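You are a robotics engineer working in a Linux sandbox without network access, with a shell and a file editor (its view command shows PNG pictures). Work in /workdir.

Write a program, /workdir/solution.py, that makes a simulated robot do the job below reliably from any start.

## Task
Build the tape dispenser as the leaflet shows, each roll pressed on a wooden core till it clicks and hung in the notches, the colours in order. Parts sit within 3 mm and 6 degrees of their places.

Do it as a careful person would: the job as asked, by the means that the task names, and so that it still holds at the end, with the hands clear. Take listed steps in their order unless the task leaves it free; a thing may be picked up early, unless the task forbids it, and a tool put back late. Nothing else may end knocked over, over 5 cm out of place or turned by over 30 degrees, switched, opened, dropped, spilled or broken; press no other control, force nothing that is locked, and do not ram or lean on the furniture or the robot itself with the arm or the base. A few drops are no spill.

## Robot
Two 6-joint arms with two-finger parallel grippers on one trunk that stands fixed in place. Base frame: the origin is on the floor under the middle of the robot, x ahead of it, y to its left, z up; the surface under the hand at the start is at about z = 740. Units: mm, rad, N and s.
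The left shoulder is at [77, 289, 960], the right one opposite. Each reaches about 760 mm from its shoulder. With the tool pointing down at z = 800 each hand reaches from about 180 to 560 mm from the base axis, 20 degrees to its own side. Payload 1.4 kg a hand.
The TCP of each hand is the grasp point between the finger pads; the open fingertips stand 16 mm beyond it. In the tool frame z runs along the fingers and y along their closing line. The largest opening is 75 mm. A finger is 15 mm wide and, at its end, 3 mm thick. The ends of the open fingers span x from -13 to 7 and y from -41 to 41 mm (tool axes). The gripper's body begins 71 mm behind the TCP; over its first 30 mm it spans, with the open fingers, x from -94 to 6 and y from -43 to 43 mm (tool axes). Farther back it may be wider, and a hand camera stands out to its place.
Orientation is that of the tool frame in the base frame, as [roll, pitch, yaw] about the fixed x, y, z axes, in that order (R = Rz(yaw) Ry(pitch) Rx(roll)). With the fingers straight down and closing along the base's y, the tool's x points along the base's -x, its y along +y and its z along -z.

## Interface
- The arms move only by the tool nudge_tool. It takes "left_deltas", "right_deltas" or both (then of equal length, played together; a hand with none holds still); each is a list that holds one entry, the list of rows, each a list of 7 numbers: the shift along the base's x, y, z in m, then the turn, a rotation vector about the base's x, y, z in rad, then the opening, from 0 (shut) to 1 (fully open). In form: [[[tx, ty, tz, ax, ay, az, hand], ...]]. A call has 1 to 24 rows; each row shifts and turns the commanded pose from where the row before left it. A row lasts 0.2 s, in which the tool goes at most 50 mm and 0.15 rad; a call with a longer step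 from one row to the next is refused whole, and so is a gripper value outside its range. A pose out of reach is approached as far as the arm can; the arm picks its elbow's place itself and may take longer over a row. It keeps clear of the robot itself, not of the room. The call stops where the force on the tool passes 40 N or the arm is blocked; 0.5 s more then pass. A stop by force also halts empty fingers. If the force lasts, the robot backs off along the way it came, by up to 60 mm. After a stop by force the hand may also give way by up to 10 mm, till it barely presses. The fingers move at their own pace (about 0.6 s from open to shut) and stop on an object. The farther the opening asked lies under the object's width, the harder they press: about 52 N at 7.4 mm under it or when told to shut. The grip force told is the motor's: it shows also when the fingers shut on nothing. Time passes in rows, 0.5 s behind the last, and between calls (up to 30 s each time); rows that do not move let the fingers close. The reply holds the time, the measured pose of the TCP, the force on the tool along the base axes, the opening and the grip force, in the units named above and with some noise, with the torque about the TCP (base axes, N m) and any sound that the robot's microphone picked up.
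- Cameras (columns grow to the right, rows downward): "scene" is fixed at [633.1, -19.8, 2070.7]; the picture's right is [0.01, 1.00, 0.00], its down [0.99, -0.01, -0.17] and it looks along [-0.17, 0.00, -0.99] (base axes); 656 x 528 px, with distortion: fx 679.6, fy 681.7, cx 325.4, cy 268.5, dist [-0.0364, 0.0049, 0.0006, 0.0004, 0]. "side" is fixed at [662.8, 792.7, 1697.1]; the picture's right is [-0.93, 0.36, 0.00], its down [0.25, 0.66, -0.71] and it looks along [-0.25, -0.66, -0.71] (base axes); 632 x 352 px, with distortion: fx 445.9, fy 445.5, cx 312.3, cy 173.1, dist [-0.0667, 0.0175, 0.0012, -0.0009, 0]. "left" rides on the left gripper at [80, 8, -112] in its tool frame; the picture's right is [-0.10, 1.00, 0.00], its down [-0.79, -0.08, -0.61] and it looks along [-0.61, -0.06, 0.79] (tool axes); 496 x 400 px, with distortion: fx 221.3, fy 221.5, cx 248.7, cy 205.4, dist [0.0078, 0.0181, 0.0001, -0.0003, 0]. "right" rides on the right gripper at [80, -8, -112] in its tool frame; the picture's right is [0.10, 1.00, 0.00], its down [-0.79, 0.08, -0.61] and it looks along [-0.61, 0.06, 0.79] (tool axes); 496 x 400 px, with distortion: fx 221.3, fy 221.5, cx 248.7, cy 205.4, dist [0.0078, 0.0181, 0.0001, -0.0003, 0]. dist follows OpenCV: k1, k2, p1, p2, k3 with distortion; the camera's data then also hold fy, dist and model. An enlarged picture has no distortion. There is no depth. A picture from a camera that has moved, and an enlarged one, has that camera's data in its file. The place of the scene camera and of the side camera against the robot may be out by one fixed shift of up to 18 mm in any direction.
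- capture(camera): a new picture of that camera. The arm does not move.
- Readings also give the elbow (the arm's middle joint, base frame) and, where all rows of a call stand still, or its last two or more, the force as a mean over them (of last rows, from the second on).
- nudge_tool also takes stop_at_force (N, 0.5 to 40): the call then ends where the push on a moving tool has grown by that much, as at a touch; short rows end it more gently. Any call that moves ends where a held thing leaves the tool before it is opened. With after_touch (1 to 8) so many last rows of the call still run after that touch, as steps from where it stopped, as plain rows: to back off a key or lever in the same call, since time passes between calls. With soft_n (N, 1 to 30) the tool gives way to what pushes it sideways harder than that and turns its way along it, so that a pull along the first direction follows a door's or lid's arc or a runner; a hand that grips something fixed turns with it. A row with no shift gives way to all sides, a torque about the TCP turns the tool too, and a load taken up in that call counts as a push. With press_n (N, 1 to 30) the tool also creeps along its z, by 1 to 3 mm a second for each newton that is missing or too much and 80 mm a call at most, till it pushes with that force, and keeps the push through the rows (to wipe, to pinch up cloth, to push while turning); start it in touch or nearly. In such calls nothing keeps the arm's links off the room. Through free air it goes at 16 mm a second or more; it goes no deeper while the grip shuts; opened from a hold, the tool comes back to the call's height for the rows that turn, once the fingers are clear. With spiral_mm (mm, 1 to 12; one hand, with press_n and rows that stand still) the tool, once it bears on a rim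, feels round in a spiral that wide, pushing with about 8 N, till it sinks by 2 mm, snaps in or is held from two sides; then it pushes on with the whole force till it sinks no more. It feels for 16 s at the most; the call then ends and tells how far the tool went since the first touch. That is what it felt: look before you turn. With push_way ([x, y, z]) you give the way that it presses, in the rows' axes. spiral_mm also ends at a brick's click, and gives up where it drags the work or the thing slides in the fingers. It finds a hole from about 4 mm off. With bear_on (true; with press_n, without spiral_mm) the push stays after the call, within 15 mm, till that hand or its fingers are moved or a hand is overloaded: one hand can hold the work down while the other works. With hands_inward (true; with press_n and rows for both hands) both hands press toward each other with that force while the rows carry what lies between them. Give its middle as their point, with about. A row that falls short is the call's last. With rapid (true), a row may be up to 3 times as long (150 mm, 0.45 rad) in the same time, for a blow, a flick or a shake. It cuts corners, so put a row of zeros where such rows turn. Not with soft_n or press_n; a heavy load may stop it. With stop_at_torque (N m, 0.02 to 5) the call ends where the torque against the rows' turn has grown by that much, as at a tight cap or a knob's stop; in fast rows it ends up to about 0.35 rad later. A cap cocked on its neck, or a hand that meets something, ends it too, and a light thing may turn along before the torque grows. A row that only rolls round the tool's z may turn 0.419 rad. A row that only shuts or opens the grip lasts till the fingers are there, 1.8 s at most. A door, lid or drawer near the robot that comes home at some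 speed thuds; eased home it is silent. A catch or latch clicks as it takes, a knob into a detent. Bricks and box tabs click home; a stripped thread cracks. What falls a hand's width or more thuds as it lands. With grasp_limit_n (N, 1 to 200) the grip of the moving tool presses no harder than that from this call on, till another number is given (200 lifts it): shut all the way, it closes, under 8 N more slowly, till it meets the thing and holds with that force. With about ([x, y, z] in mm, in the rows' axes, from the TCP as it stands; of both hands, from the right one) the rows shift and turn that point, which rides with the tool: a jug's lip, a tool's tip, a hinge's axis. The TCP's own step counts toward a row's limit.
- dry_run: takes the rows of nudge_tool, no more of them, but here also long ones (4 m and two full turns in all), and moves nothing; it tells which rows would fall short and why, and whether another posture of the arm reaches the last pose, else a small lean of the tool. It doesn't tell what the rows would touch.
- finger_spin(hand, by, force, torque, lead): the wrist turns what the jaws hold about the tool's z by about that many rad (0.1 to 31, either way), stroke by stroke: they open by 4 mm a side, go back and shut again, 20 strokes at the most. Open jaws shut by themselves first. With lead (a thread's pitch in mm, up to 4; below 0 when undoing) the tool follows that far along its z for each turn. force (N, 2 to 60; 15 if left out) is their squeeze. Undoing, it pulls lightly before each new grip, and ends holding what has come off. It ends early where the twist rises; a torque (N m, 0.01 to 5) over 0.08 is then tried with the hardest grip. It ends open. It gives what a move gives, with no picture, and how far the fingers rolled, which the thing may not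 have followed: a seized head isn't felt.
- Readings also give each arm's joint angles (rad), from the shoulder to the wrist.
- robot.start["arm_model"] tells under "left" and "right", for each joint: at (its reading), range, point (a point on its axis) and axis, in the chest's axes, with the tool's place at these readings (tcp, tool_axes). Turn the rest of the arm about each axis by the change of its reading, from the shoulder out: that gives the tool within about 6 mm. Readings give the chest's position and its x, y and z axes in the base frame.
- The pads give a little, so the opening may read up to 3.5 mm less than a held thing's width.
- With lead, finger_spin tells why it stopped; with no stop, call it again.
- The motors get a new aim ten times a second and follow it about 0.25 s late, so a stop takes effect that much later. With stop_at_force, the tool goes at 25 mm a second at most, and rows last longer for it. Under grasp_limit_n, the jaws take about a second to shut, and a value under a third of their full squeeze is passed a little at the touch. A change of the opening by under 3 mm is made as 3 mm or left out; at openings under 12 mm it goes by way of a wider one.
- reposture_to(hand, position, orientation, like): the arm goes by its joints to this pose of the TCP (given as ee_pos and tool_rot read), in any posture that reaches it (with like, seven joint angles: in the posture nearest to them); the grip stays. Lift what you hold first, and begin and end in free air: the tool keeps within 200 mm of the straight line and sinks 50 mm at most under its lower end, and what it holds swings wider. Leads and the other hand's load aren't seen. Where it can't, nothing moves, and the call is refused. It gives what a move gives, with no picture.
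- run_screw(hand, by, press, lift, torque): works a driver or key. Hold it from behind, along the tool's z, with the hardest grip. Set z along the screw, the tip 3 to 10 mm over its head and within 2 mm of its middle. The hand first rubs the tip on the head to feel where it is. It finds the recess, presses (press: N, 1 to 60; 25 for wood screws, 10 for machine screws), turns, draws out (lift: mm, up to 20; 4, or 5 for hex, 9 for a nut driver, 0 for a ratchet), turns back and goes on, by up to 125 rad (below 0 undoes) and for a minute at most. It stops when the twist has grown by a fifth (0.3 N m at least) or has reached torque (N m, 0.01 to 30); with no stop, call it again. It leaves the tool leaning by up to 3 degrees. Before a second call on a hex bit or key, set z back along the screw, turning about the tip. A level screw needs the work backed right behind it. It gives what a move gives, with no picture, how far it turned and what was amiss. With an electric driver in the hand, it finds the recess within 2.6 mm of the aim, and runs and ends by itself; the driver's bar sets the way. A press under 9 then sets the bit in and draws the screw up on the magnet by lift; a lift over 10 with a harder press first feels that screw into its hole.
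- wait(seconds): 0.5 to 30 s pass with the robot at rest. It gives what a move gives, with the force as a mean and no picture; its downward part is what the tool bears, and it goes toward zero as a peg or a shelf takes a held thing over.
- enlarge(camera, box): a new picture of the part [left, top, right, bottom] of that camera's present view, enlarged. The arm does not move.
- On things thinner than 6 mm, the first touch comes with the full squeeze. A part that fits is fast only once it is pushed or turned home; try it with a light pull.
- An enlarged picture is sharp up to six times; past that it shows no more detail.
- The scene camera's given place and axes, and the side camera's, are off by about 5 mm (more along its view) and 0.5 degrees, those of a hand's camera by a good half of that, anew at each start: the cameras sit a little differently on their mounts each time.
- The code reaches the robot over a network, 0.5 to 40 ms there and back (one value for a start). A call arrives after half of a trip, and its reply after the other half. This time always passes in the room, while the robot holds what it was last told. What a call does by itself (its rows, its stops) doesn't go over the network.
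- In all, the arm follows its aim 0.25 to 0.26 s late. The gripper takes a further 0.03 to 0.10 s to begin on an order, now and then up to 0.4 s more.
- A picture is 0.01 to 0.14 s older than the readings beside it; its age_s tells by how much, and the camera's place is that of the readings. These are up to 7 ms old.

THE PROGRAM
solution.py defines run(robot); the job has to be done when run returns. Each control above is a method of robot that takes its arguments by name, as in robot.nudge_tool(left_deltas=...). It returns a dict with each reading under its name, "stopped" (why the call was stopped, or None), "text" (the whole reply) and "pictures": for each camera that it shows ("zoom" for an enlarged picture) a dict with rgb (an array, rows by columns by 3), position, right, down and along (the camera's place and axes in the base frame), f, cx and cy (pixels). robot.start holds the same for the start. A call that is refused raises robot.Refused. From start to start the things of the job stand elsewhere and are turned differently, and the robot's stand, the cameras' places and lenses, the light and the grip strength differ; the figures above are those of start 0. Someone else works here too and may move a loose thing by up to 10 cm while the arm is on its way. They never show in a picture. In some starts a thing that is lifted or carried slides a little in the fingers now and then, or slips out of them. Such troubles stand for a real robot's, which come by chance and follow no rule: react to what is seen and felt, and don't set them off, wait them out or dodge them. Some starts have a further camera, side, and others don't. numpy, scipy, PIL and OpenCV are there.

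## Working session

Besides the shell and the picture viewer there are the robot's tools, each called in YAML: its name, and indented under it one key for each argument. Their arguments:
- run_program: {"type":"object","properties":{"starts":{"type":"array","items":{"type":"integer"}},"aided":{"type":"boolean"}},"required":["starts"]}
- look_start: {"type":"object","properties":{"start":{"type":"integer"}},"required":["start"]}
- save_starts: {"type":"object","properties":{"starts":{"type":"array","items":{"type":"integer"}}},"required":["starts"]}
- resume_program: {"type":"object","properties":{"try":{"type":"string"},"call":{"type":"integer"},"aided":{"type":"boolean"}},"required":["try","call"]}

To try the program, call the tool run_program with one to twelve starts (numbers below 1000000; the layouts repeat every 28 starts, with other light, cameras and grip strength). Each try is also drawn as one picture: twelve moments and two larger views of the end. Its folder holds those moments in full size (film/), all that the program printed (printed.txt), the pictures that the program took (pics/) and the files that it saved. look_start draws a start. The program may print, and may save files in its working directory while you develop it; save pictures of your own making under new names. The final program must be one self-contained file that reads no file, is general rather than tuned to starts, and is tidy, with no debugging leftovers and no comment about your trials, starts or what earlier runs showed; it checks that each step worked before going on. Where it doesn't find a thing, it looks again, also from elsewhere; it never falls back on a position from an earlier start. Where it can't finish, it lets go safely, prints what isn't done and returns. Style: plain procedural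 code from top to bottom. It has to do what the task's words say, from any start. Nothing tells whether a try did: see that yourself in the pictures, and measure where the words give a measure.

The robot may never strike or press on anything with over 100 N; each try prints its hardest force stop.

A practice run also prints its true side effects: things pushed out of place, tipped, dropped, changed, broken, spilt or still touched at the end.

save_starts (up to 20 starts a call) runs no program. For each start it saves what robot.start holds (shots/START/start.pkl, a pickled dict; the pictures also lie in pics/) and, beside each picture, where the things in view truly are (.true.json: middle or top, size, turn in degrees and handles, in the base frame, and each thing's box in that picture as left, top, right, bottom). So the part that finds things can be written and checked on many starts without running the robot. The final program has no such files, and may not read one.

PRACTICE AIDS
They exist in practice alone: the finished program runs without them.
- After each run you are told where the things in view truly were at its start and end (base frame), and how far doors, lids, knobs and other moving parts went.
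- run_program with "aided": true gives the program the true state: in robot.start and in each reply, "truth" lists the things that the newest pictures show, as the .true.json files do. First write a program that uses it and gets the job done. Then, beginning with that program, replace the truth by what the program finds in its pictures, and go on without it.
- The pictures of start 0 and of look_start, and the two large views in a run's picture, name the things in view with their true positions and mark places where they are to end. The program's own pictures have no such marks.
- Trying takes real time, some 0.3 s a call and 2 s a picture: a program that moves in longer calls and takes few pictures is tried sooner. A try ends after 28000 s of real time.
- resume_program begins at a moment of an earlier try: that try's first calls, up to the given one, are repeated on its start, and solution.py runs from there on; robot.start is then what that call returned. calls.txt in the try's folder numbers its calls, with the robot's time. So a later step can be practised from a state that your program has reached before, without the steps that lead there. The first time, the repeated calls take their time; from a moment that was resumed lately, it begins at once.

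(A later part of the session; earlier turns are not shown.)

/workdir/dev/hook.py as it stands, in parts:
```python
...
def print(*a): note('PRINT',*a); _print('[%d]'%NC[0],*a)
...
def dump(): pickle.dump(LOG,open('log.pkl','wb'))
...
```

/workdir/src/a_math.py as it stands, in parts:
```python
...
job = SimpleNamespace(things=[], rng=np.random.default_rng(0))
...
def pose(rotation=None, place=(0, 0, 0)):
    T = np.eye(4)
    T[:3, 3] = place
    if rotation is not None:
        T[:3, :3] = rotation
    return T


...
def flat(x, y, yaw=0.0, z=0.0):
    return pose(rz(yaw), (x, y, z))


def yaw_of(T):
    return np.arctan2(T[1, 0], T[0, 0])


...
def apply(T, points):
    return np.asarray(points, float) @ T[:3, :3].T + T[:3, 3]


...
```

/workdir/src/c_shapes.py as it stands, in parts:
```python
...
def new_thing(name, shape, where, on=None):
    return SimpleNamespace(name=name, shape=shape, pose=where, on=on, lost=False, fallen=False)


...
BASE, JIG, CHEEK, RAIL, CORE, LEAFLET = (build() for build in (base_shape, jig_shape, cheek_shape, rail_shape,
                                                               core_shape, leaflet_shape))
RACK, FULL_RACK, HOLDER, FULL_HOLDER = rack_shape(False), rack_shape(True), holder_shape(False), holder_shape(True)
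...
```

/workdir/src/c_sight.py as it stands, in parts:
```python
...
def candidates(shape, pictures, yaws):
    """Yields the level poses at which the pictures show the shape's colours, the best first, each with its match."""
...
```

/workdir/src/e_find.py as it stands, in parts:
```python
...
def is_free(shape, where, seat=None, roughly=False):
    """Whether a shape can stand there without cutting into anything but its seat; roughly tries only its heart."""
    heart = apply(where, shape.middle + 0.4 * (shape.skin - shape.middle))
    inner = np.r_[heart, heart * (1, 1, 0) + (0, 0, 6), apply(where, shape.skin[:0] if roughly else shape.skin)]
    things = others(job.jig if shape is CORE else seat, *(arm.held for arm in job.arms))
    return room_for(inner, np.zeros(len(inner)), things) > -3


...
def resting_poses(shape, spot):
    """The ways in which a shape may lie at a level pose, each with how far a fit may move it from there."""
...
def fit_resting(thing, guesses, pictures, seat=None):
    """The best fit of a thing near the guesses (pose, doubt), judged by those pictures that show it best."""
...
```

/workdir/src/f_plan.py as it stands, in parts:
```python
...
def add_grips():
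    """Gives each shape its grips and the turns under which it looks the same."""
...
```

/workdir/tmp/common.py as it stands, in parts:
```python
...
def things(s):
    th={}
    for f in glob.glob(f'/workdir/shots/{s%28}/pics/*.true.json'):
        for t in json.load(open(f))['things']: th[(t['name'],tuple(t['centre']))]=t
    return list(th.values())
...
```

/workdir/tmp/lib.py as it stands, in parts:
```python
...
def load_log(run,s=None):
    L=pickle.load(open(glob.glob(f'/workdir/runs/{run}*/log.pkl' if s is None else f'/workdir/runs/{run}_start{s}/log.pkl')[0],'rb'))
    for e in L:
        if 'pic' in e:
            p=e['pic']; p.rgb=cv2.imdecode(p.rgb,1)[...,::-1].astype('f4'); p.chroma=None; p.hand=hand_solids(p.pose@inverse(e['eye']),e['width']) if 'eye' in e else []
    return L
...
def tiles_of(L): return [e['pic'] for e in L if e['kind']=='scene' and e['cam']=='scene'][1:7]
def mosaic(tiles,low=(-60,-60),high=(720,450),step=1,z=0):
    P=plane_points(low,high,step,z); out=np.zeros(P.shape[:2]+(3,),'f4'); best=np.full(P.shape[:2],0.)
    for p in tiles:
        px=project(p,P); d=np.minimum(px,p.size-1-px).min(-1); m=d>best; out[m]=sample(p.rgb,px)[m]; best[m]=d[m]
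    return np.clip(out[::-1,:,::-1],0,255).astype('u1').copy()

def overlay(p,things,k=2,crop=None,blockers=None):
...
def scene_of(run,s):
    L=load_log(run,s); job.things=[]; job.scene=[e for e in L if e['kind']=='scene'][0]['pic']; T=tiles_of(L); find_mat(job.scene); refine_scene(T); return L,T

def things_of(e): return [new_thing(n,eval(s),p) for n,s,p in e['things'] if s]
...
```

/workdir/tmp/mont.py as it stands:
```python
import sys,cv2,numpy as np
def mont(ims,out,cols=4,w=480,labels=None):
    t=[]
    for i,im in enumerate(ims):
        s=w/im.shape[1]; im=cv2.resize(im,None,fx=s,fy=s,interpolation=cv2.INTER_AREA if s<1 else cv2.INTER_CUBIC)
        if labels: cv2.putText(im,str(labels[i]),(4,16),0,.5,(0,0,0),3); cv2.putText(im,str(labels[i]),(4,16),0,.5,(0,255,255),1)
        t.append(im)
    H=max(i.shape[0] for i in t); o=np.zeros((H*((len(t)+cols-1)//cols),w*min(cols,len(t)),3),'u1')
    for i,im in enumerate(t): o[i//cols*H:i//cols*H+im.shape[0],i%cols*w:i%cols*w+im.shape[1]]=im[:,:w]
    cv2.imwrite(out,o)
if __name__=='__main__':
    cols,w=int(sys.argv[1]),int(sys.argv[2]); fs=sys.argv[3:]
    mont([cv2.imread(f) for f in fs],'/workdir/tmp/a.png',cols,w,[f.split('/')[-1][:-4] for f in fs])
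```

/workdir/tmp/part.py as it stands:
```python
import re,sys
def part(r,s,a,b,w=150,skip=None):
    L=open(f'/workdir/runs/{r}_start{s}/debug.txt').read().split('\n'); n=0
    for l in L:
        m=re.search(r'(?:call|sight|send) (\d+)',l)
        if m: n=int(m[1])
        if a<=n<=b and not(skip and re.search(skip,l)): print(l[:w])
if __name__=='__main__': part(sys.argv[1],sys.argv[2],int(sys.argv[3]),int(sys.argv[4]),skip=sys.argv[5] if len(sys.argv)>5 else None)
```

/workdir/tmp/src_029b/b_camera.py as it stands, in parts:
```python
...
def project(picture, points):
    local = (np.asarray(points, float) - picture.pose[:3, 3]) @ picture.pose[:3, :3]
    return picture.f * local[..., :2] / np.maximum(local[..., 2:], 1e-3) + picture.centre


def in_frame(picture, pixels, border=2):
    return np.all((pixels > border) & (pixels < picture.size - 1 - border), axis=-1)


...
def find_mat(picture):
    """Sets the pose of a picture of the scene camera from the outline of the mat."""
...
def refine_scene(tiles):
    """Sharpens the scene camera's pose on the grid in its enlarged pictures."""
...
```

run_program:
  starts: [260,261,262,263,264,265]
  aided: true

```text
start 260: the program ran to its end; ended at 370 s after 110 calls; force stops 0; side effects: none; picture: runs/034_start260/film.png
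truly, at the start (base frame, mm): dispenser base middle [483.0, -88.0, 748.0], turned -135.0 degrees; notched cheek middle [694.0, 107.0, 772.0], turned -135.0 degrees; notched cheek middle [669.0, 82.0, 772.0], turned -135.0 degrees; notched cheek middle [643.0, 57.0, 772.0], turned -135.0 degrees; notched cheek middle [618.0, 31.0, 772.0], turned -135.0 degrees; notched cheek middle [593.0, 6.0, 772.0], turned -135.0 degrees; combed rail middle [555.0, 124.0, 757.0], turned -135.0 degrees; wooden core middle [340.0, -24.0, 754.0], turned -115.0 degrees; wooden core middle [386.0, 49.0, 754.0], turned -137.0 degrees; wooden core middle [286.0, -200.0, 756.0], turned 146.0 degrees; wooden core middle [467.0, 26.0, 754.0], turned 35.0 degrees; red tape roll middle [321.0, -359.0, 747.0], turned -178.0 degrees; yellow tape roll middle [438.0, 97.0, 747.0], turned 161.0 degrees; green tape roll middle [206.0, -249.0, 747.0], turned -131.0 degrees; blue tape roll middle [281.0, -66.0, 747.0], turned -112.0 degrees; leaflet middle [628.0, -194.0, 873.0], turned -132.0 degrees
truly, at the end (base frame, mm): dispenser base middle [483.0, -88.0, 748.0], turned -135.0 degrees; notched cheek middle [694.0, 107.0, 772.0], turned -135.0 degrees; notched cheek middle [669.0, 82.0, 772.0], turned -135.0 degrees; notched cheek middle [643.0, 57.0, 772.0], turned -135.0 degrees; notched cheek middle [618.0, 31.0, 772.0], turned -135.0 degrees; notched cheek middle [593.0, 6.0, 772.0], turned -135.0 degrees; combed rail middle [555.0, 124.0, 757.0], turned -135.0 degrees; wooden core middle [340.0, -24.0, 754.0], turned -115.0 degrees; wooden core middle [386.0, 49.0, 754.0], turned -137.0 degrees; wooden core middle [286.0, -200.0, 756.0], turned 146.0 degrees; wooden core middle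 [467.0, 26.0, 754.0], turned 35.0 degrees; red tape roll middle [321.0, -359.0, 747.0], turned -178.0 degrees; yellow tape roll middle [438.0, 97.0, 747.0], turned 161.0 degrees; green tape roll middle [206.0, -249.0, 747.0], turned -131.0 degrees; blue tape roll middle [281.0, -66.0, 747.0], turned -112.0 degrees; green paper block middle [163.0, -451.0, 755.0], turned -136.0 degrees
[110] nothing is built: not found: core

start 261: the program ran to its end; ended at 955 s after 436 calls; force stops 0; side effects: none; picture: runs/034_start261/film.png
truly, at the start (base frame, mm): dispenser base middle [544.0, 66.0, 748.0], turned 123.0 degrees; notched cheek middle [730.0, 214.0, 772.0], turned -135.0 degrees; notched cheek middle [704.0, 188.0, 772.0], turned -135.0 degrees; notched cheek middle [679.0, 163.0, 772.0], turned -135.0 degrees; notched cheek middle [653.0, 137.0, 772.0], turned -135.0 degrees; notched cheek middle [628.0, 112.0, 772.0], turned -135.0 degrees; combed rail middle [590.0, 230.0, 757.0], turned -135.0 degrees; wooden core middle [459.0, -108.0, 761.0], turned -135.0 degrees; wooden core middle [399.0, -328.0, 754.0], turned 26.0 degrees; wooden core middle [326.0, -151.0, 754.0], turned 149.0 degrees; wooden core middle [348.0, -266.0, 754.0], turned 117.0 degrees; red tape roll middle [502.0, -44.0, 747.0], turned -46.0 degrees; yellow tape roll middle [381.0, 33.0, 747.0], turned 130.0 degrees; green tape roll middle [354.0, 114.0, 747.0], turned -18.0 degrees; blue tape roll middle [259.0, -15.0, 747.0], turned -130.0 degrees; pink paper block middle [268.0, -298.0, 755.0], turned -136.0 degrees
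truly, at the end (base frame, mm): dispenser base middle [508.0, 78.0, 748.0], turned -135.0 degrees; notched cheek middle [730.0, 214.0, 772.0], turned -135.0 degrees; notched cheek middle [704.0, 188.0, 772.0], turned -135.0 degrees; notched cheek middle [679.0, 163.0, 772.0], turned -135.0 degrees; notched cheek middle [653.0, 137.0, 772.0], turned -135.0 degrees; notched cheek middle [565.0, 114.0, 782.0], turned -117.0 degrees; combed rail middle [590.0, 230.0, 757.0], turned -135.0 degrees; wooden core middle [459.0, -108.0, 761.0], turned -135.0 degrees; wooden core middle [399.0, -328.0, 754.0], turned 26.0 degrees; wooden core middle [326.0, -151.0, 754.0], turned 149.0 degrees; wooden core middle [348.0, -266.0, 754.0], turned 117.0 degrees; red tape roll middle [502.0, -44.0, 747.0], turned -46.0 degrees; yellow tape roll middle [381.0, 33.0, 747.0], turned 130.0 degrees; green tape roll middle [354.0, 114.0, 747.0], turned -18.0 degrees; blue tape roll middle [259.0, -15.0, 747.0], turned -130.0 degrees; leaflet middle [177.0, -587.0, 873.0], turned -135.0 degrees
[90] mishap: the cheek is not in the left hand
[128] mishap: the base is not in the left hand
[212] mishap: no hand can take the cheek
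[269] mishap: the base is not in the left hand
[349] mishap: the base is not in the left hand
[434] mishap: no hand can take the cheek
[436] not done: setting in a cheek, setting in a cheek, setting in a cheek, setting in a cheek, setting in a cheek, setting in a rail

start 262: the program ran to its end; ended at 528 s after 202 calls; force stops 0; side effects: none; picture: runs/034_start262/film.png
truly, at the start (base frame, mm): dispenser base middle [519.0, 19.0, 748.0], turned -95.0 degrees; notched cheek middle [515.0, 317.0, 772.0], turned -90.0 degrees; notched cheek middle [515.0, 281.0, 772.0], turned -90.0 degrees; notched cheek middle [515.0, 245.0, 772.0], turned -90.0 degrees; notched cheek middle [515.0, 209.0, 772.0], turned -90.0 degrees; notched cheek middle [515.0, 173.0, 772.0], turned -90.0 degrees; combed rail middle [405.0, 230.0, 757.0], turned -90.0 degrees; wooden core middle [550.0, -298.0, 754.0], turned 170.0 degrees; wooden core middle [411.0, 19.0, 754.0], turned 108.0 degrees; wooden core middle [559.0, -220.0, 754.0], turned 147.0 degrees; wooden core middle [398.0, 78.0, 754.0], turned 77.0 degrees; red tape roll middle [364.0, -83.0, 747.0], turned -88.0 degrees; yellow tape roll middle [335.0, 14.0, 747.0], turned -82.0 degrees; green tape roll middle [650.0, -234.0, 747.0], turned -29.0 degrees; blue tape roll middle [420.0, -211.0, 747.0], turned -56.0 degrees; front cover middle [397.0, -454.0, 755.0], turned -89.0 degrees
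truly, at the end (base frame, mm): dispenser base middle [519.0, 19.0, 748.0], turned -95.0 degrees; notched cheek middle [515.0, 317.0, 772.0], turned -90.0 degrees; notched cheek middle [515.0, 281.0, 772.0], turned -90.0 degrees; notched cheek middle [515.0, 245.0, 772.0], turned -90.0 degrees; notched cheek middle [515.0, 209.0, 772.0], turned -90.0 degrees; notched cheek middle [531.0, 60.0, 783.0], turned -93.0 degrees; combed rail middle [405.0, 230.0, 757.0], turned -90.0 degrees; wooden core middle [550.0, -298.0, 754.0], turned 170.0 degrees; wooden core middle [411.0, 19.0, 754.0], turned 108.0 degrees; wooden core middle [559.0, -220.0, 754.0], turned 147.0 degrees; wooden core middle [398.0, 78.0, 754.0], turned 77.0 degrees; red tape roll middle [364.0, -83.0, 747.0], turned -88.0 degrees; yellow tape roll middle [335.0, 14.0, 747.0], turned -82.0 degrees; green tape roll middle [650.0, -234.0, 747.0], turned -29.0 degrees; blue tape roll middle [420.0, -211.0, 747.0], turned -56.0 degrees; leaflet middle [691.0, 40.0, 873.0], turned -90.0 degrees
[66] mishap: the cheek is not in the left hand
[202]         ^^^^^^^^^^^^^^^^^^^^^^^^^^^^^
SystemError: given up

start 263: the program ran to its end; ended at 556 s after 221 calls; force stops 0; side effects: none; picture: runs/034_start263/film.png
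truly, at the start (base frame, mm): dispenser base middle [480.0, 83.0, 748.0], turned -126.0 degrees; notched cheek middle [730.0, 214.0, 772.0], turned -135.0 degrees; notched cheek middle [704.0, 188.0, 772.0], turned -135.0 degrees; notched cheek middle [679.0, 163.0, 772.0], turned -135.0 degrees; notched cheek middle [653.0, 137.0, 772.0], turned -135.0 degrees; notched cheek middle [628.0, 112.0, 772.0], turned -135.0 degrees; combed rail middle [590.0, 230.0, 757.0], turned -135.0 degrees; wooden core middle [332.0, -84.0, 756.0], turned 55.0 degrees; wooden core middle [533.0, -41.0, 754.0], turned 38.0 degrees; wooden core middle [543.0, 279.0, 754.0], turned 102.0 degrees; wooden core middle [470.0, -311.0, 754.0], turned 165.0 degrees; red tape roll middle [343.0, -222.0, 747.0], turned -160.0 degrees; yellow tape roll middle [384.0, 139.0, 747.0], turned -152.0 degrees; green tape roll middle [235.0, -139.0, 747.0], turned -160.0 degrees; blue tape roll middle [300.0, 3.0, 747.0], turned -157.0 degrees; pink paper block middle [268.0, -298.0, 755.0], turned -136.0 degrees
truly, at the end (base frame, mm): dispenser base middle [480.0, 83.0, 748.0], turned -126.0 degrees; notched cheek middle [730.0, 214.0, 772.0], turned -135.0 degrees; notched cheek middle [704.0, 188.0, 772.0], turned -135.0 degrees; notched cheek middle [679.0, 163.0, 772.0], turned -135.0 degrees; notched cheek middle [581.0, 81.0, 775.0], turned -131.0 degrees; notched cheek middle [446.0, 36.0, 778.0], turned -126.0 degrees; combed rail middle [590.0, 230.0, 757.0], turned -135.0 degrees; wooden core middle [332.0, -84.0, 756.0], turned 55.0 degrees; wooden core middle [533.0, -41.0, 754.0], turned 38.0 degrees; wooden core middle [543.0, 279.0, 754.0], turned 102.0 degrees; wooden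 core middle [470.0, -311.0, 754.0], turned 165.0 degrees; red tape roll middle [343.0, -222.0, 747.0], turned -160.0 degrees; yellow tape roll middle [384.0, 139.0, 747.0], turned -152.0 degrees; green tape roll middle [235.0, -139.0, 747.0], turned -160.0 degrees; leaflet middle [177.0, -587.0, 873.0], turned -135.0 degrees; purple paper block middle [131.0, -395.0, 755.0], turned -134.0 degrees
[75] mishap: the cheek is not in the left hand
[99] mishap: the cheek is not in the left hand
[221]         ^^^^^^^^^^^^^^^^^^^^^^^^^^^^^
SystemError: given up

start 264: the program ran to its end; ended at 871 s after 380 calls; force stops 0; side effects: none; picture: runs/034_start264/film.png
truly, at the start (base frame, mm): dispenser base middle [525.0, -12.0, 748.0], turned 43.0 degrees; notched cheek middle [565.0, 267.0, 772.0], turned -90.0 degrees; notched cheek middle [565.0, 231.0, 772.0], turned -90.0 degrees; notched cheek middle [565.0, 195.0, 772.0], turned -90.0 degrees; notched cheek middle [565.0, 159.0, 772.0], turned -90.0 degrees; notched cheek middle [565.0, 123.0, 772.0], turned -90.0 degrees; combed rail middle [455.0, 180.0, 757.0], turned -90.0 degrees; wooden core middle [393.0, -204.0, 754.0], turned 115.0 degrees; wooden core middle [706.0, -286.0, 754.0], turned -172.0 degrees; wooden core middle [529.0, -152.0, 761.0], turned -90.0 degrees; wooden core middle [380.0, -35.0, 754.0], turned 22.0 degrees; red tape roll middle [772.0, -339.0, 747.0], turned -87.0 degrees; yellow tape roll middle [385.0, 57.0, 747.0], turned 108.0 degrees; green tape roll middle [554.0, -335.0, 747.0], turned -96.0 degrees; blue tape roll middle [465.0, -145.0, 747.0], turned -89.0 degrees; front cover middle [447.0, -504.0, 755.0], turned -89.0 degrees
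truly, at the end (base frame, mm): dispenser base middle [503.0, 0.0, 748.0], turned -90.0 degrees; notched cheek middle [565.0, 267.0, 772.0], turned -90.0 degrees; notched cheek middle [535.0, 102.0, 769.0], turned -96.0 degrees; notched cheek middle [502.0, 0.0, 774.0], turned -90.0 degrees; notched cheek middle [502.0, -29.0, 774.0], turned -90.0 degrees; notched cheek middle [502.0, -58.0, 774.0], turned -90.0 degrees; combed rail middle [455.0, 180.0, 757.0], turned -90.0 degrees; wooden core middle [393.0, -204.0, 754.0], turned 115.0 degrees; wooden core middle [706.0, -286.0, 754.0], turned -172.0 degrees; wooden core middle [529.0, -152.0, 761.0], turned -90.0 degrees; wooden core middle [380.0, -35.0, 754.0], turned 22.0 degrees; red tape roll middle [772.0, -339.0, 747.0], turned -87.0 degrees; yellow tape roll middle [385.0, 57.0, 747.0], turned 108.0 degrees; green tape roll middle [554.0, -335.0, 747.0], turned -96.0 degrees; blue tape roll middle [465.0, -145.0, 747.0], turned -89.0 degrees; pink paper block middle [600.0, -422.0, 755.0], turned -91.0 degrees
[153] mishap: the cheek is not in the left hand
[228] mishap: the cheek is not in the left hand
[259] mishap: the cheek is not in the left hand
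[380]         ^^^^^^^^^^^^^^^^^^^^^^^^^^^^^
SystemError: given up

start 265: the program ran to its end; ended at 542 s after 291 calls; force stops 0; side effects: none; picture: runs/034_start265/film.png
truly, at the start (base frame, mm): dispenser base middle [499.0, 57.0, 748.0], turned -77.0 degrees; notched cheek middle [515.0, 317.0, 772.0], turned -90.0 degrees; notched cheek middle [515.0, 281.0, 772.0], turned -90.0 degrees; notched cheek middle [515.0, 245.0, 772.0], turned -90.0 degrees; notched cheek middle [515.0, 209.0, 772.0], turned -90.0 degrees; notched cheek middle [515.0, 173.0, 772.0], turned -90.0 degrees; combed rail middle [405.0, 230.0, 757.0], turned -90.0 degrees; wooden core middle [551.0, -102.0, 761.0], turned -90.0 degrees; wooden core middle [735.0, -285.0, 754.0], turned 131.0 degrees; wooden core middle [658.0, -279.0, 754.0], turned 52.0 degrees; wooden core middle [357.0, -88.0, 754.0], turned 54.0 degrees; red tape roll middle [529.0, -259.0, 747.0], turned 136.0 degrees; yellow tape roll middle [350.0, 158.0, 747.0], turned -168.0 degrees; green tape roll middle [424.0, -241.0, 747.0], turned -100.0 degrees; blue tape roll middle [371.0, 39.0, 747.0], turned -23.0 degrees; pink paper block middle [550.0, -372.0, 755.0], turned -91.0 degrees
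truly, at the end (base frame, mm): dispenser base middle [499.0, 57.0, 748.0], turned -77.0 degrees; notched cheek middle [486.0, 113.0, 774.0], turned -77.0 degrees; notched cheek middle [492.0, 85.0, 774.0], turned -77.0 degrees; notched cheek middle [498.0, 56.0, 774.0], turned -77.0 degrees; notched cheek middle [505.0, 28.0, 774.0], turned -77.0 degrees; notched cheek middle [512.0, 0.0, 774.0], turned -77.0 degrees; combed rail middle [467.0, 49.0, 786.0], turned -77.0 degrees; wooden core middle [551.0, -102.0, 761.0], turned -90.0 degrees; wooden core middle [735.0, -285.0, 754.0], turned 131.0 degrees; wooden core middle [658.0, -279.0, 754.0], turned 52.0 degrees; wooden core middle [357.0, -88.0, 754.0], turned 54.0 degrees; red tape roll middle [529.0, -259.0, 747.0], turned 136.0 degrees; yellow tape roll middle [350.0, 158.0, 747.0], turned -168.0 degrees; green tape roll middle [424.0, -241.0, 747.0], turned -100.0 degrees; blue tape roll middle [371.0, 39.0, 747.0], turned -23.0 degrees; orange paper block middle [385.0, -535.0, 755.0], turned -91.0 degrees
[68] mishap: the cheek is not in the left hand
[128] mishap: the cheek is not in the left hand
[180] mishap: the cheek is not in the left hand
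[291] the dispenser is built
```

```bash
cd /workdir && python tmp/part.py 034 260 0 200 'send' | cut -c1-170 | tail -45; cat tmp/show.py; sed -n 1,200p tmp/lib.py | grep -n "^def " 
```

```text
cwd /workdir/runs/034_start260 ['.link', 'solution.py', 'debug.txt', 'printed.txt', 'pics']
find_everything   (call 0, t 0, real 0)
    sight 16 left n=1191 jump [0.1 2.5 0.1 | 0.3 2.4 -0.4] tcp [384.3 -11.8 145.2] w 74.9
    sight 18 left n=1075 jump [1.1 1.9 2.9 | 0.4 -0.1 0.1] tcp [107.7  88.7 153.2] w 74.9
    sight 21 left n=1035 jump [2.5 -1.7 0.2 | 0.4 -0.2 0.0] tcp [209.4  86.2 131.6] w 74.9
    sight 23 left n=731 jump [0.6 0.7 -0.3 | 0.1 -0.1 -0.1] tcp [375.7  -7.8 171.9] w 74.9
    sight 26 left n=837 jump [-0.4 1.2 0.8 | 0.1 -0.1 -0.0] tcp [ 49.3  -5.9 138.4] w 74.9
    sight 28 left n=1386 jump [-0.2 0.3 -0.6 | -0.1 0.0 0.0] tcp [503.5  43.  144.4] w 74.9
    sight 30 left n=1141 jump [0.3 -0.5 -0.3 | -0.0 -0.0 -0.0] tcp [446.6  71.2 142.4] w 74.9
    sight 33 left n=1011 jump [0.1 0.0 0.0 | 0.0 0.0 -0.1] tcp [293.3  45.  153.6] w 74.9
    sight 38 right n=726 jump [8.0 -5.4 11.0 | -0.6 1.4 -2.2] tcp [253.9  69.9 133.6] w 74.9
    sight 41 right n=1144 jump [-3.7 3.1 2.9 | -0.1 0.3 -0.2] tcp [520.   39.8 145.2] w 74.9
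    sight 43 right n=1585 jump [1.8 3.0 0.4 | 0.2 0.0 -0.1] tcp [477.5 107.1 117.9] w 74.9
    sight 46 right n=1815 jump [-2.5 -0.0 -2.5 | -0.1 0.4 0.1] tcp [359.7  13.5 127.4] w 74.9
    sight 48 right n=927 jump [-0.7 0.2 0.0 | 0.1 0.1 -0.0] tcp [560.7 151.9 176.2] w 74.9
    sight 50 right n=1293 jump [-0.5 -0.7 -0.4 | -0.1 -0.1 -0.0] tcp [287.3 146.6 172.4] w 74.9
    sight 53 right n=840 jump [-0.0 -0.4 -0.3 | -0.1 -0.0 0.0] tcp [485.8 106.9 148.7] w 74.9
    sight 55 right n=1218 jump [0.2 -0.5 -0.6 | -0.1 -0.0 -0.0] tcp [379.5 102.5 142.6] w 74.9
search   (call 55, t 130, real 87)
    sight 58 right n=727 jump [-0.3 0.2 0.2 | -0.1 0.1 0.0] tcp [641.2 254.4 131.3] w 74.9
    sight 63 left n=776 jump [-0.1 0.2 0.3 | 0.0 -0.0 0.0] tcp [ 15.2  51.3 107.3] w 74.9
    sight 68 right n=458 jump [-0.7 -0.8 0.2 | -0.1 0.2 0.0] tcp [632.7 254.6 164.8] w 74.9
    sight 72 left n=492 jump [-0.3 -0.1 -0.0 | -0.0 0.0 -0.0] tcp [ 93.3 -61.   96.3] w 74.9
    sight 75 left n=942 jump [0.4 0.0 -0.2 | 0.0 -0.1 -0.0] tcp [ 89.   82.4 114.3] w 74.9
    sight 80 right n=381 jump [-0.0 -0.2 -0.1 | -0.0 -0.0 0.0] tcp [649.9 267.5 136.7] w 74.9
    sight 83 right n=965 jump [0.4 0.2 0.1 | 0.0 -0.1 -0.0] tcp [549.5  36.3 116.4] w 74.9
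    sight 88 left n=745 jump [0.5 0.3 0.1 | 0.1 -0.1 -0.0] tcp [ 73.6 -65.6 159.9] w 74.9
    sight 92 right n=64 jump [-0.5 0.0 -0.1 | -0.0 0.1 0.0] tcp [634.  277.5 141.8] w 74.9
    sight 97 left n=699 jump [0.1 0.5 0.3 | 0.1 0.0 -0.0] tcp [ 16.   24.8 109.9] w 74.9
    sight 102 right n=723 jump [0.3 0.0 -0.1 | -0.0 -0.0 0.0] tcp [665.4 233.2 114. ] w 74.9
    sight 107 left n=694 jump [-0.0 0.2 0.6 | 0.0 0.1 -0.0] tcp [ 81.   90.7 108.9] w 74.9
    sight 110 left n=832 jump [-0.4 0.7 -0.1 | 0.2 0.2 -0.1] tcp [188.7 -92.3 116.8] w 74.9
PRINT nothing is built: not found: core
END call 110 t 370 real 511 cpu 162

exec(open('/workdir/tmp/lib.py').read())
a=sys.argv[1:]; o=dict(x.split('=') for x in a if '=' in x); a=[x for x in a if '=' not in x]
show(a[0],a[1],[int(x) for x in a[2:]],int(o.get('cols',3)),int(o.get('w',520)),crop=o.get('crop'),k=int(o.get('k',2)))
5:def load_start(s): return pickle.load(open(f'/workdir/shots/{s}/start.pkl','rb'))
6:def truths(s):
11:def bench_truth(s):
14:def bgr(p): return np.clip(p.rgb[...,::-1],0,255).astype('u1').copy()
15:def ortho(p,low,high,step=1,z=0): return np.clip(sample(p.rgb,project(p,plane_points(low,high,step,z)))[::-1,:,::-1],0,255).astype('u1').copy()
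16:def rect(p,O,U,V,ur,vr,res=.15,tick=5):
27:def load_log(run,s=None):
34:def tiles_of(L): return [e['pic'] for e in L if e['kind']=='scene' and e['cam']=='scene'][1:7]
35:def mosaic(tiles,low=(-60,-60),high=(720,450),step=1,z=0):
41:def overlay(p,things,k=2,crop=None,blockers=None):
51:def scene_of(run,s):
54:def things_of(e): return [new_thing(n,eval(s),p) for n,s,p in e['things'] if s]
55:def entry(L,n): return [e for e in L if e['kind']=='sight' and e['pic'].n==n][0]
56:def show(run,s,ns,cols=3,w=520,out='tmp/a.png',crop=None,k=2):
72:def later_tiles(L,k):
```

View /workdir/runs/034_start260/film.png

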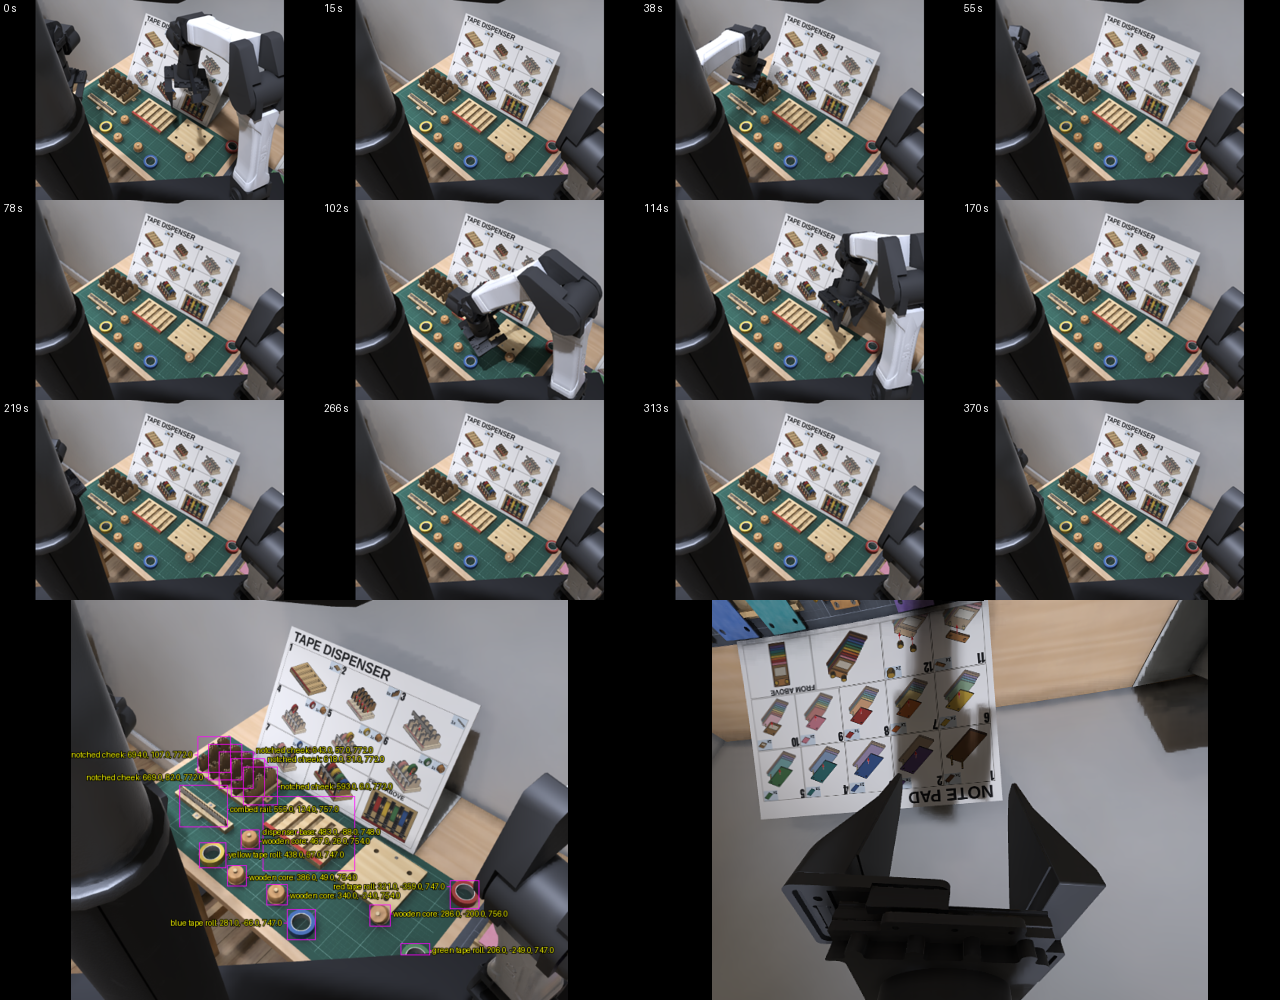

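```bash
cd /workdir && sed -n 25,80p tmp/lib.py; cat > tmp/miss.py <<'E'
exec(open('/workdir/tmp/lib.py').read())
add_grips()
run,s=sys.argv[1:3]
L=load_log(run,int(s)); S=[e for e in L if e['kind']=='sight']; e=S[-1]
job.arms=[]; job.things=things_of(e)
for t in job.things: t.lost=not t.pose[:3,3].any() and t.name!='trunk'; print(t.name,apply(t.pose,t.shape.middle).round(1),t.lost)
job.jig=[t for t in job.things if t.name=='jig'][0]
P=tiles_of(L)+[e['pic'] for e in S if e['pic'].support]
for p in P: p.hand=getattr(p,'hand',[])
th=[t for t in job.things if t.lost][0]
n=0
for spot,match in candidates(CORE,P,[0.]):
    free=is_free(CORE,spot,roughly=True); print(spot[:2,3],'%.2f'%match,free,end=' ')
    if free:
        n+=1
        for g in resting_poses(CORE,spot):
            f=fit_resting(th,[g],P); print('%.2f'%f.score,end=' ')
        f=fit_resting(th,resting_poses(CORE,spot),P); print('| %.2f'%f.score,apply(f.pose,CORE.middle).round(1),is_free(CORE,f.pose),end='')
    print()
    if n>5: break
E
python tmp/miss.py 034 260
```

```text
        if b%(2*tick)==0: cv2.putText(o,'%d'%b,(0,int((vr[1]-b)/res)+4),0,.4,(255,0,255),1)
    return o
def load_log(run,s=None):
    L=pickle.load(open(glob.glob(f'/workdir/runs/{run}*/log.pkl' if s is None else f'/workdir/runs/{run}_start{s}/log.pkl')[0],'rb'))
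    for e in L:
        if 'pic' in e:
            p=e['pic']; p.rgb=cv2.imdecode(p.rgb,1)[...,::-1].astype('f4'); p.chroma=None; p.hand=hand_solids(p.pose@inverse(e['eye']),e['width']) if 'eye' in e else []
    return L
S15=[2,4,5,7,9,11,12,13,15,19,21,27]
def tiles_of(L): return [e['pic'] for e in L if e['kind']=='scene' and e['cam']=='scene'][1:7]
def mosaic(tiles,low=(-60,-60),high=(720,450),step=1,z=0):
    P=plane_points(low,high,step,z); out=np.zeros(P.shape[:2]+(3,),'f4'); best=np.full(P.shape[:2],0.)
    for p in tiles:
        px=project(p,P); d=np.minimum(px,p.size-1-px).min(-1); m=d>best; out[m]=sample(p.rgb,px)[m]; best[m]=d[m]
    return np.clip(out[::-1,:,::-1],0,255).astype('u1').copy()

def overlay(p,things,k=2,crop=None,blockers=None):
    im=cv2.resize(bgr(p),None,fx=k,fy=k,interpolation=cv2.INTER_CUBIC); allp=[]
    for t in things:
        if t.shape.edges is None: continue
        S=edge_samples(p,t.shape,t.pose,[b for b in (things if blockers is None else blockers) if b is not t])
        for q in S.pixels: cv2.circle(im,tuple(np.rint((q+.5)*k-.5).astype(int)),1,(255,0,255),-1)
    if crop is not None:
        px=(project(p,apply(crop.pose,crop.shape.corners))+.5)*k; c=(px.min(0)+px.max(0))/2; r=np.ptp(px,axis=0).max()/2*1.3
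        im=cv2.warpAffine(im,np.array([[1,0,r-c[0]],[0,1,r-c[1]]]).round(),(int(2*r),int(2*r)))
    return im
def scene_of(run,s):
    L=load_log(run,s); job.things=[]; job.scene=[e for e in L if e['kind']=='scene'][0]['pic']; T=tiles_of(L); find_mat(job.scene); refine_scene(T); return L,T

def things_of(e): return [new_thing(n,eval(s),p) for n,s,p in e['things'] if s]
def entry(L,n): return [e for e in L if e['kind']=='sight' and e['pic'].n==n][0]
def show(run,s,ns,cols=3,w=520,out='tmp/a.png',crop=None,k=2):
    L=load_log(run,s); ims=[]; lab=[]
    for n in ns:
        e=entry(L,n); p=e['pic']; TH=things_of(e)
        im=cv2.resize(bgr(p),None,fx=k,fy=k,interpolation=cv2.INTER_CUBIC); last=None
        for f in e['fits']:
            sh=eval(f['shape']); p.pose=f['camera']; p.hand=hand_solids(p.pose@inverse(e['eye']),e['width'])
            S=edge_samples(p,sh,f['pose'],[b for b in TH if not(b.shape is sh and np.abs(b.pose-f['first']).max()<8)])
            for q in S.pixels: cv2.circle(im,tuple(np.rint((q+.5)*k-.5).astype(int)),1,(255,0,255) if f['name']==e['held'] else (255,255,0),-1)
            if crop and crop in f['name']: last=(project(p,apply(f['pose'],sh.corners))+.5)*k
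        if not e['fits']: im=overlay(p,TH,k)
        if last is not None:
            c=(last.min(0)+last.max(0))/2; r=np.ptp(last,axis=0).max()/2*1.4
            im=cv2.warpAffine(im,np.array([[1,0,r-c[0]],[0,1,r-c[1]]]).round(),(int(2*r),int(2*r)))
        ims.append(im); lab.append(n)
    mont(ims,out,cols,w,lab)
def later_tiles(L,k):
    "k-th set of scene tiles (0 = first), posed; call scene_of first"
    T=[e['pic'] for e in L if e['kind']=='scene' and e['cam']=='scene'][1+6*k:7+6*k]
    for t in T: t.pose=job.scene.pose@inverse(job.scene.told)@t.told
    return T
trunk [ 575.1 -203.   560. ] False
leaflet [295.4 350.4 131.3] False
jig [494.8 180.    6. ] False
base [325.5 169.3   8. ] False
rack [109.8 180.1  29.5] False
holder [199.1  83.3  14. ] False
red roll [631.1 246.3   7.5] False
yellow roll [226.2   6.3   7.6] False
green roll [635.   86.6   7.5] False
blue roll [452.2  10.5   7.5] False
core [381.1  23.2  13.8] False
core [297.1   3.6  13.8] False
core [543.1 109.1  15.4] False
core [ 0.  0. 14.] TrueTraceback (most recent call last):
  File "/workdir/tmp/miss.py", line 12, in <module>
    for spot,match in candidates(CORE,P,[0.]):
                      ~~~~~~~~~~^^^^^^^^^^^^^
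  File "/workdir/src/c_sight.py", line 146, in candidates
    pixels = project(picture, points)
  File "/workdir/src/b_camera.py", line 30, in project
    local = (np.asarray(points, float) - picture.pose[:3, 3]) @ picture.pose[:3, :3]
                                         ~~~~~~~~~~~~^^^^^^^
TypeError: 'NoneType' object is not subscriptable
```

```bash
cd /workdir && cat > tmp/miss.py <<'E'
exec(open('/workdir/tmp/lib.py').read())
add_grips()
run,s=sys.argv[1:3]
L,T=scene_of(run,int(s)); S=[e for e in L if e['kind']=='sight']; e=S[-1]
job.arms=[]; TH=things_of(e); job.things=[t for t in TH if t.name in('trunk','leaflet','jig','base','rack')]
h=[t for t in TH if t.name=='holder'][0]
P=[e['pic'] for e in S if e['pic'].support][:16]
for where in (h.pose,flat(125,70,0)):
    for pics in (T,P):
        f=fit_resting(new_thing('',FULL_HOLDER,where),resting_poses(FULL_HOLDER,where),pics); print(f.pose[:2,3],np.degrees(yaw_of(f.pose)),f.score,f.seen)
for k,(spot,match) in zip(range(6),candidates(FULL_HOLDER,T,[0.])): print(spot[:2,3],match)
ims=[overlay(p,[h],2,None,[]) for p in T if in_frame(p,project(p,[(160,75,10)]),0).all()]
mont([mosaic(T)]+ims[:2],'tmp/a.png',3,600,[0,1,2])
E
python tmp/miss.py 034 260; sed -n 140,160p src/c_shapes.py
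```

```text
[190.97  82.63] 0.0014100343780663318 0.6044646448076578 624.641953284499
[190.76  70.76] 0.7300894095332034 0.6363404251093013 975.2003966129266
[123.93  70.63] -0.038305889310425806 0.7905025101511582 228.95900676594087
[124.1   70.38] -0.0860836352464093 0.8173764672649744 710.4693077642439
[324. 204.] 0.6572228
[324. 129.] 0.65767896
[300. 204.] 0.5942576
[507. 222.] 0.58039534
[300. 129.] 0.59575963
[312.  81.] 0.57846403


def rack_shape(loaded):
    """The rack, with or without the five cheeks that stand in it."""
    tray = block((-84.7, 84.7), (-49.6, 49.6), (0, JIG_TOP))
    cheeks = [piece for x in RACK_SLOTS for piece in cheek_pieces(x, FLOOR)] if loaded else []
    edges = [rim(rectangle(84.7, -49.6, 49.6, JIG_TOP), BRIGHT, 4), outline(tray, WARM, 5)]
    return make_shape([tray] + cheeks, edges + [outline(piece, BROWN, 8) for piece in cheeks],
                      timber=block(np.arange(-78, 79, 12), np.arange(-42, 43, 12), [JIG_TOP]),
                      mat=rim(rectangle(97, -60, 60, JIG_TOP), ANY, 12)[:, :3])


def holder_shape(loaded):
    """The rail's holder, with or without the rail."""
    tray, rail = block((-79, 79), (-11.9, 11.9), (0, JIG_TOP)), [block((-71, 71), (-1.5, 1.5), (FLOOR, FLOOR + 22))]
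    return make_shape([tray] + rail * loaded, [rim(rectangle(79, -11.9, 11.9, JIG_TOP), BRIGHT), outline(tray, WARM, 5)],
                      timber=block(np.arange(-72, 73, 12), (-8, 8), [JIG_TOP]),
                      mat=np.r_[block(np.r_[-70:-20:12, 70:20:-12], (-26, 26), [JIG_TOP]), block((-90, 90), (-8, 8), [JIG_TOP])])


def rail_shape():
```

View /workdir/tmp/a.png

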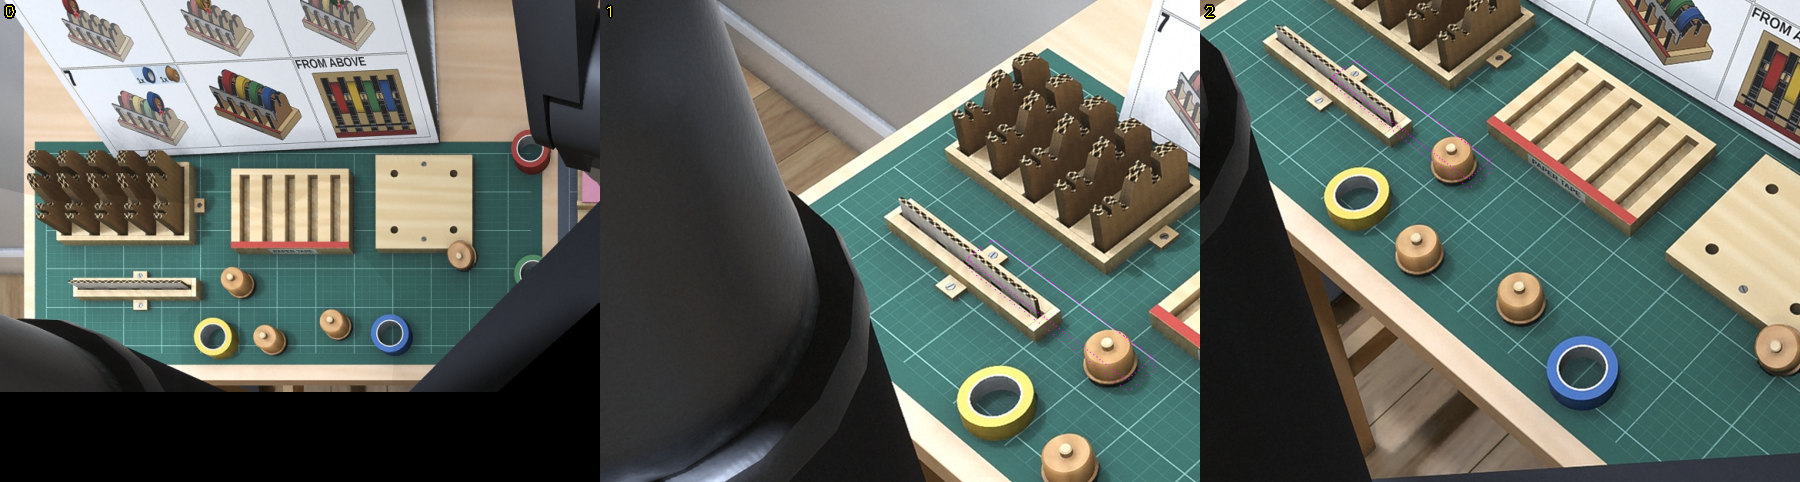

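```bash
cd /workdir && cat > tmp/miss2.py <<'E'
exec(open('/workdir/tmp/lib.py').read())
add_grips()
run,s=sys.argv[1:3]
L,T=scene_of(run,int(s)); S=[e for e in L if e['kind']=='sight']; e=S[-1]
job.arms=[]; TH=things_of(e); job.things=[t for t in TH if t.name in('trunk','leaflet','jig','base','rack')]
job.jig=job.things[2]
n=0
for k,(spot,match) in enumerate(candidates(FULL_HOLDER,T,[0.])):
    if is_free(FULL_HOLDER,spot,roughly=True):
        n+=1; f=fit_resting(new_thing('',FULL_HOLDER,spot),resting_poses(FULL_HOLDER,spot),T); print(k,spot[:2,3],'%.2f'%match,'%.2f'%f.score,f.pose[:2,3].round(1),is_free(FULL_HOLDER,f.pose))
    if n>9: break
E
python tmp/miss2.py 034 260; sed -n 95,135p src/c_shapes.py; ls -d runs/0[23]*| wc -l; df -h /workdir | tail -1
```

```text
5 [312.  81.] 0.58 0.51 [314.4  83.4] True
6 [264.  78.] 0.58 0.48 [268.4  83.4] True
7 [240.  69.] 0.55 0.51 [238.1  83. ] True
9 [201.  72.] 0.51 0.58 [198.2  82.9] True
13 [366.   9.] 0.54 0.40 [357.    6.4] True
14 [288.  81.] 0.56 0.50 [287.   83.3] True
20 [438.  27.] 0.55 0.54 [434.6  33.5] True
30 [327.  21.] 0.50 0.51 [327.1  33.3] True
31 [417. -45.] 0.47 0.64 [415.9 -40.3] True
32 [402.  27.] 0.52 0.53 [395.3  33.3] True
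    planes = thing.shape.planes
    heights = apply(inverse(thing.pose), points) @ planes[:, :3].T + planes[:, 3]
    return np.maximum.reduceat(heights, thing.shape.first, axis=1).min(1)


def hides(thing, points, eye):
    """Which of the points the thing hides from the eye."""
    planes, local = thing.shape.planes, inverse(thing.pose)
    here = apply(local, points) @ planes[:, :3].T + planes[:, 3] + 0.35
    rate = planes[:, :3] @ apply(local, eye) + planes[:, 3] + 0.35 - here
    crossing = -here / np.where(np.abs(rate) < 1e-9, 1e-9, rate)
    enter = np.maximum.reduceat(np.where(rate < 0, crossing, 0), thing.shape.first, axis=1)
    leave = np.minimum.reduceat(np.where(rate < 0, 1, crossing), thing.shape.first, axis=1)
    return (np.maximum(enter, 0) < np.minimum(leave, 1)).any(1)


def base_shape():
    edges = [rim(rectangle(6.3, -42.5, 42.5, BASE_TOP, x), DARK, 4) for x in SLOTS]
    edges = np.concatenate(edges + [rim(rectangle(75, -42.5, 50.5, BASE_TOP), BRIGHT, 4)])
    stripe = rim(rectangle(75, -50.5, -42.5, BASE_TOP), RED, 4)
    ribs = [block(xs, (-50.5, 50.5), (0, BASE_TOP)) for xs in np.r_[-75, np.c_[SLOTS - 6.3, SLOTS + 6.3].ravel(), 75].reshape(-1, 2)]
    bars = [block((-75, 75), ys, (0, BASE_TOP)) for ys in ((-50.5, -42.5), (42.5, 50.5))]
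    return make_shape([block((-75, 75), (-50.5, 50.5), (0, SLOT_FLOOR)), *ribs, *bars], [edges[edges[:, 1] > -42.4], stripe],
                      red=block(np.arange(-68, 69, 8), [-46.5], [BASE_TOP]),
                      wood=block((-70, -43.5, -14.5, 14.5, 43.5, 70), (-30, 0, 30, 45), [BASE_TOP]))


def jig_shape():
    edges = [rim(rectangle(62, -60, 60, JIG_TOP), BRIGHT, 5)] + [circle(4.7, JIG_TOP, DARK, *hole) for hole in HOLES]
    return make_shape([block((-62, 62), (-60, 60), (0, JIG_TOP))], edges,
                      wood=block(np.arange(-56, 57, 14), np.arange(-54, 55, 18), [JIG_TOP]),
                      mat=rim(rectangle(70, -68, 68, JIG_TOP), ANY, 12)[:, :3])


def cheek_pieces(x=0.0, z=0.0):
    return [np.array([(x + side, u, z + v) for side in (-5, 5) for u, v in piece], float) for piece in CHEEK_PROFILE]


def cheek_shape():
    """Standing, a cheek shows as a brown outline; lying, by the rims of its faces."""
    tops = [rim(rectangle(4.99, front, front + 5.8, 42), BRIGHT, 2) for front in (-42, -29.8)]
89
/dev/vda        252G  8.8G   73G  11% /
```

```bash
cd /workdir && ls -d runs/0[23]*/log.pkl | sed 's/runs.//;s/_start/:/;s/.log.pkl//' | tr '\n' ' '; cat > tmp/cache.py <<'E'
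exec(open('/workdir/tmp/lib.py').read())
import os
os.makedirs('tmp/cache',exist_ok=True)
k=int(sys.argv[1])
for f in sorted(glob.glob('runs/02[789]_*/log.pkl')+glob.glob('runs/0[3-9]*/log.pkl'))[k::2]:
    run,s=f.split('/')[1].split('_start'); out=f'tmp/cache/{s}.pkl'
    if os.path.exists(out): continue
    R=pickle.load(open(f,'rb')); S=[i for i,e in enumerate(R) if e['kind']=='sight']
    last=[i for i in S if not any('roll' in t[0] for t in R[i]['things'])][-1]
    after=[R[i] for i in S if i>last]
    R=[e for e in R[:last+1] if 'pic' in e]; raw=[e['pic'].rgb for e in R]
    for e in R:
        p=e['pic']; p.rgb=cv2.imdecode(p.rgb,1)[...,::-1].astype('f4'); p.chroma=None; p.hand=[]
    try:
        job.things=[]; job.scene=[e for e in R if e['kind']=='scene'][0]['pic']; T=tiles_of(R); find_mat(job.scene); refine_scene(T)
    except Exception as x: print(s,'fail',x); continue
    for e,r in zip(R,raw):
        e['pic'].rgb=r; e['pic'].chroma=None; e.pop('truth',None)
        for a in list(vars(e['pic'])):
            if a not in('rgb','f','centre','size','told','pose','support','n'): delattr(e['pic'],a)
    pickle.dump(dict(log=R,things=after[0]['things'] if after else None,run=run),open(out,'wb'))
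E
(python tmp/cache.py 0 & python tmp/cache.py 1; wait) 2>&1 | tail; ls tmp/cache | wc -l
```

```text
020:4 020:7 021:10 021:21 021:5 021:8 022:21 023:10 023:21 023:5 023:8 024:10 025:10 025:21 027:112 027:113 027:114 027:115 027:116 027:119 027:121 027:123 027:125 027:126 027:128 027:129 028:145 028:146 028:148 028:150 028:154 028:155 028:158 028:159 028:160 028:161 028:162 028:163 029:168 029:169 029:171 029:172 029:174 029:175 029:176 029:180 029:192 029:193 029:194 029:195 030:169 030:180 030:192 030:194 030:195 030:196 030:197 030:198 030:199 030:200 030:201 030:202 031:225 031:227 031:230 031:231 031:249 031:250 031:253 031:255 032:228 032:229 032:232 032:233 032:234 032:235 033:237 033:238 033:239 033:240 033:241 033:242 034:260 034:261 034:262 034:263 034:264 034:265 Traceback (most recent call last):
  File "/workdir/tmp/cache.py", line 9, in <module>
    last=[i for i in S if not any('roll' in t[0] for t in R[i]['things'])][-1]
         ~~~~~~~~~~~~~~~~~~~~~~~~~~~~~~~~~~~~~~~~~~~~~~~~~~~~~~~~~~~~~~~~~^^^^
IndexError: list index out of range
Traceback (most recent call last):
  File "/workdir/tmp/cache.py", line 9, in <module>
    last=[i for i in S if not any('roll' in t[0] for t in R[i]['things'])][-1]
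         ~~~~~~~~~~~~~~~~~~~~~~~~~~~~~~~~~~~~~~~~~~~~~~~~~~~~~~~~~~~~~~~~~^^^^
IndexError: list index out of range
12
```

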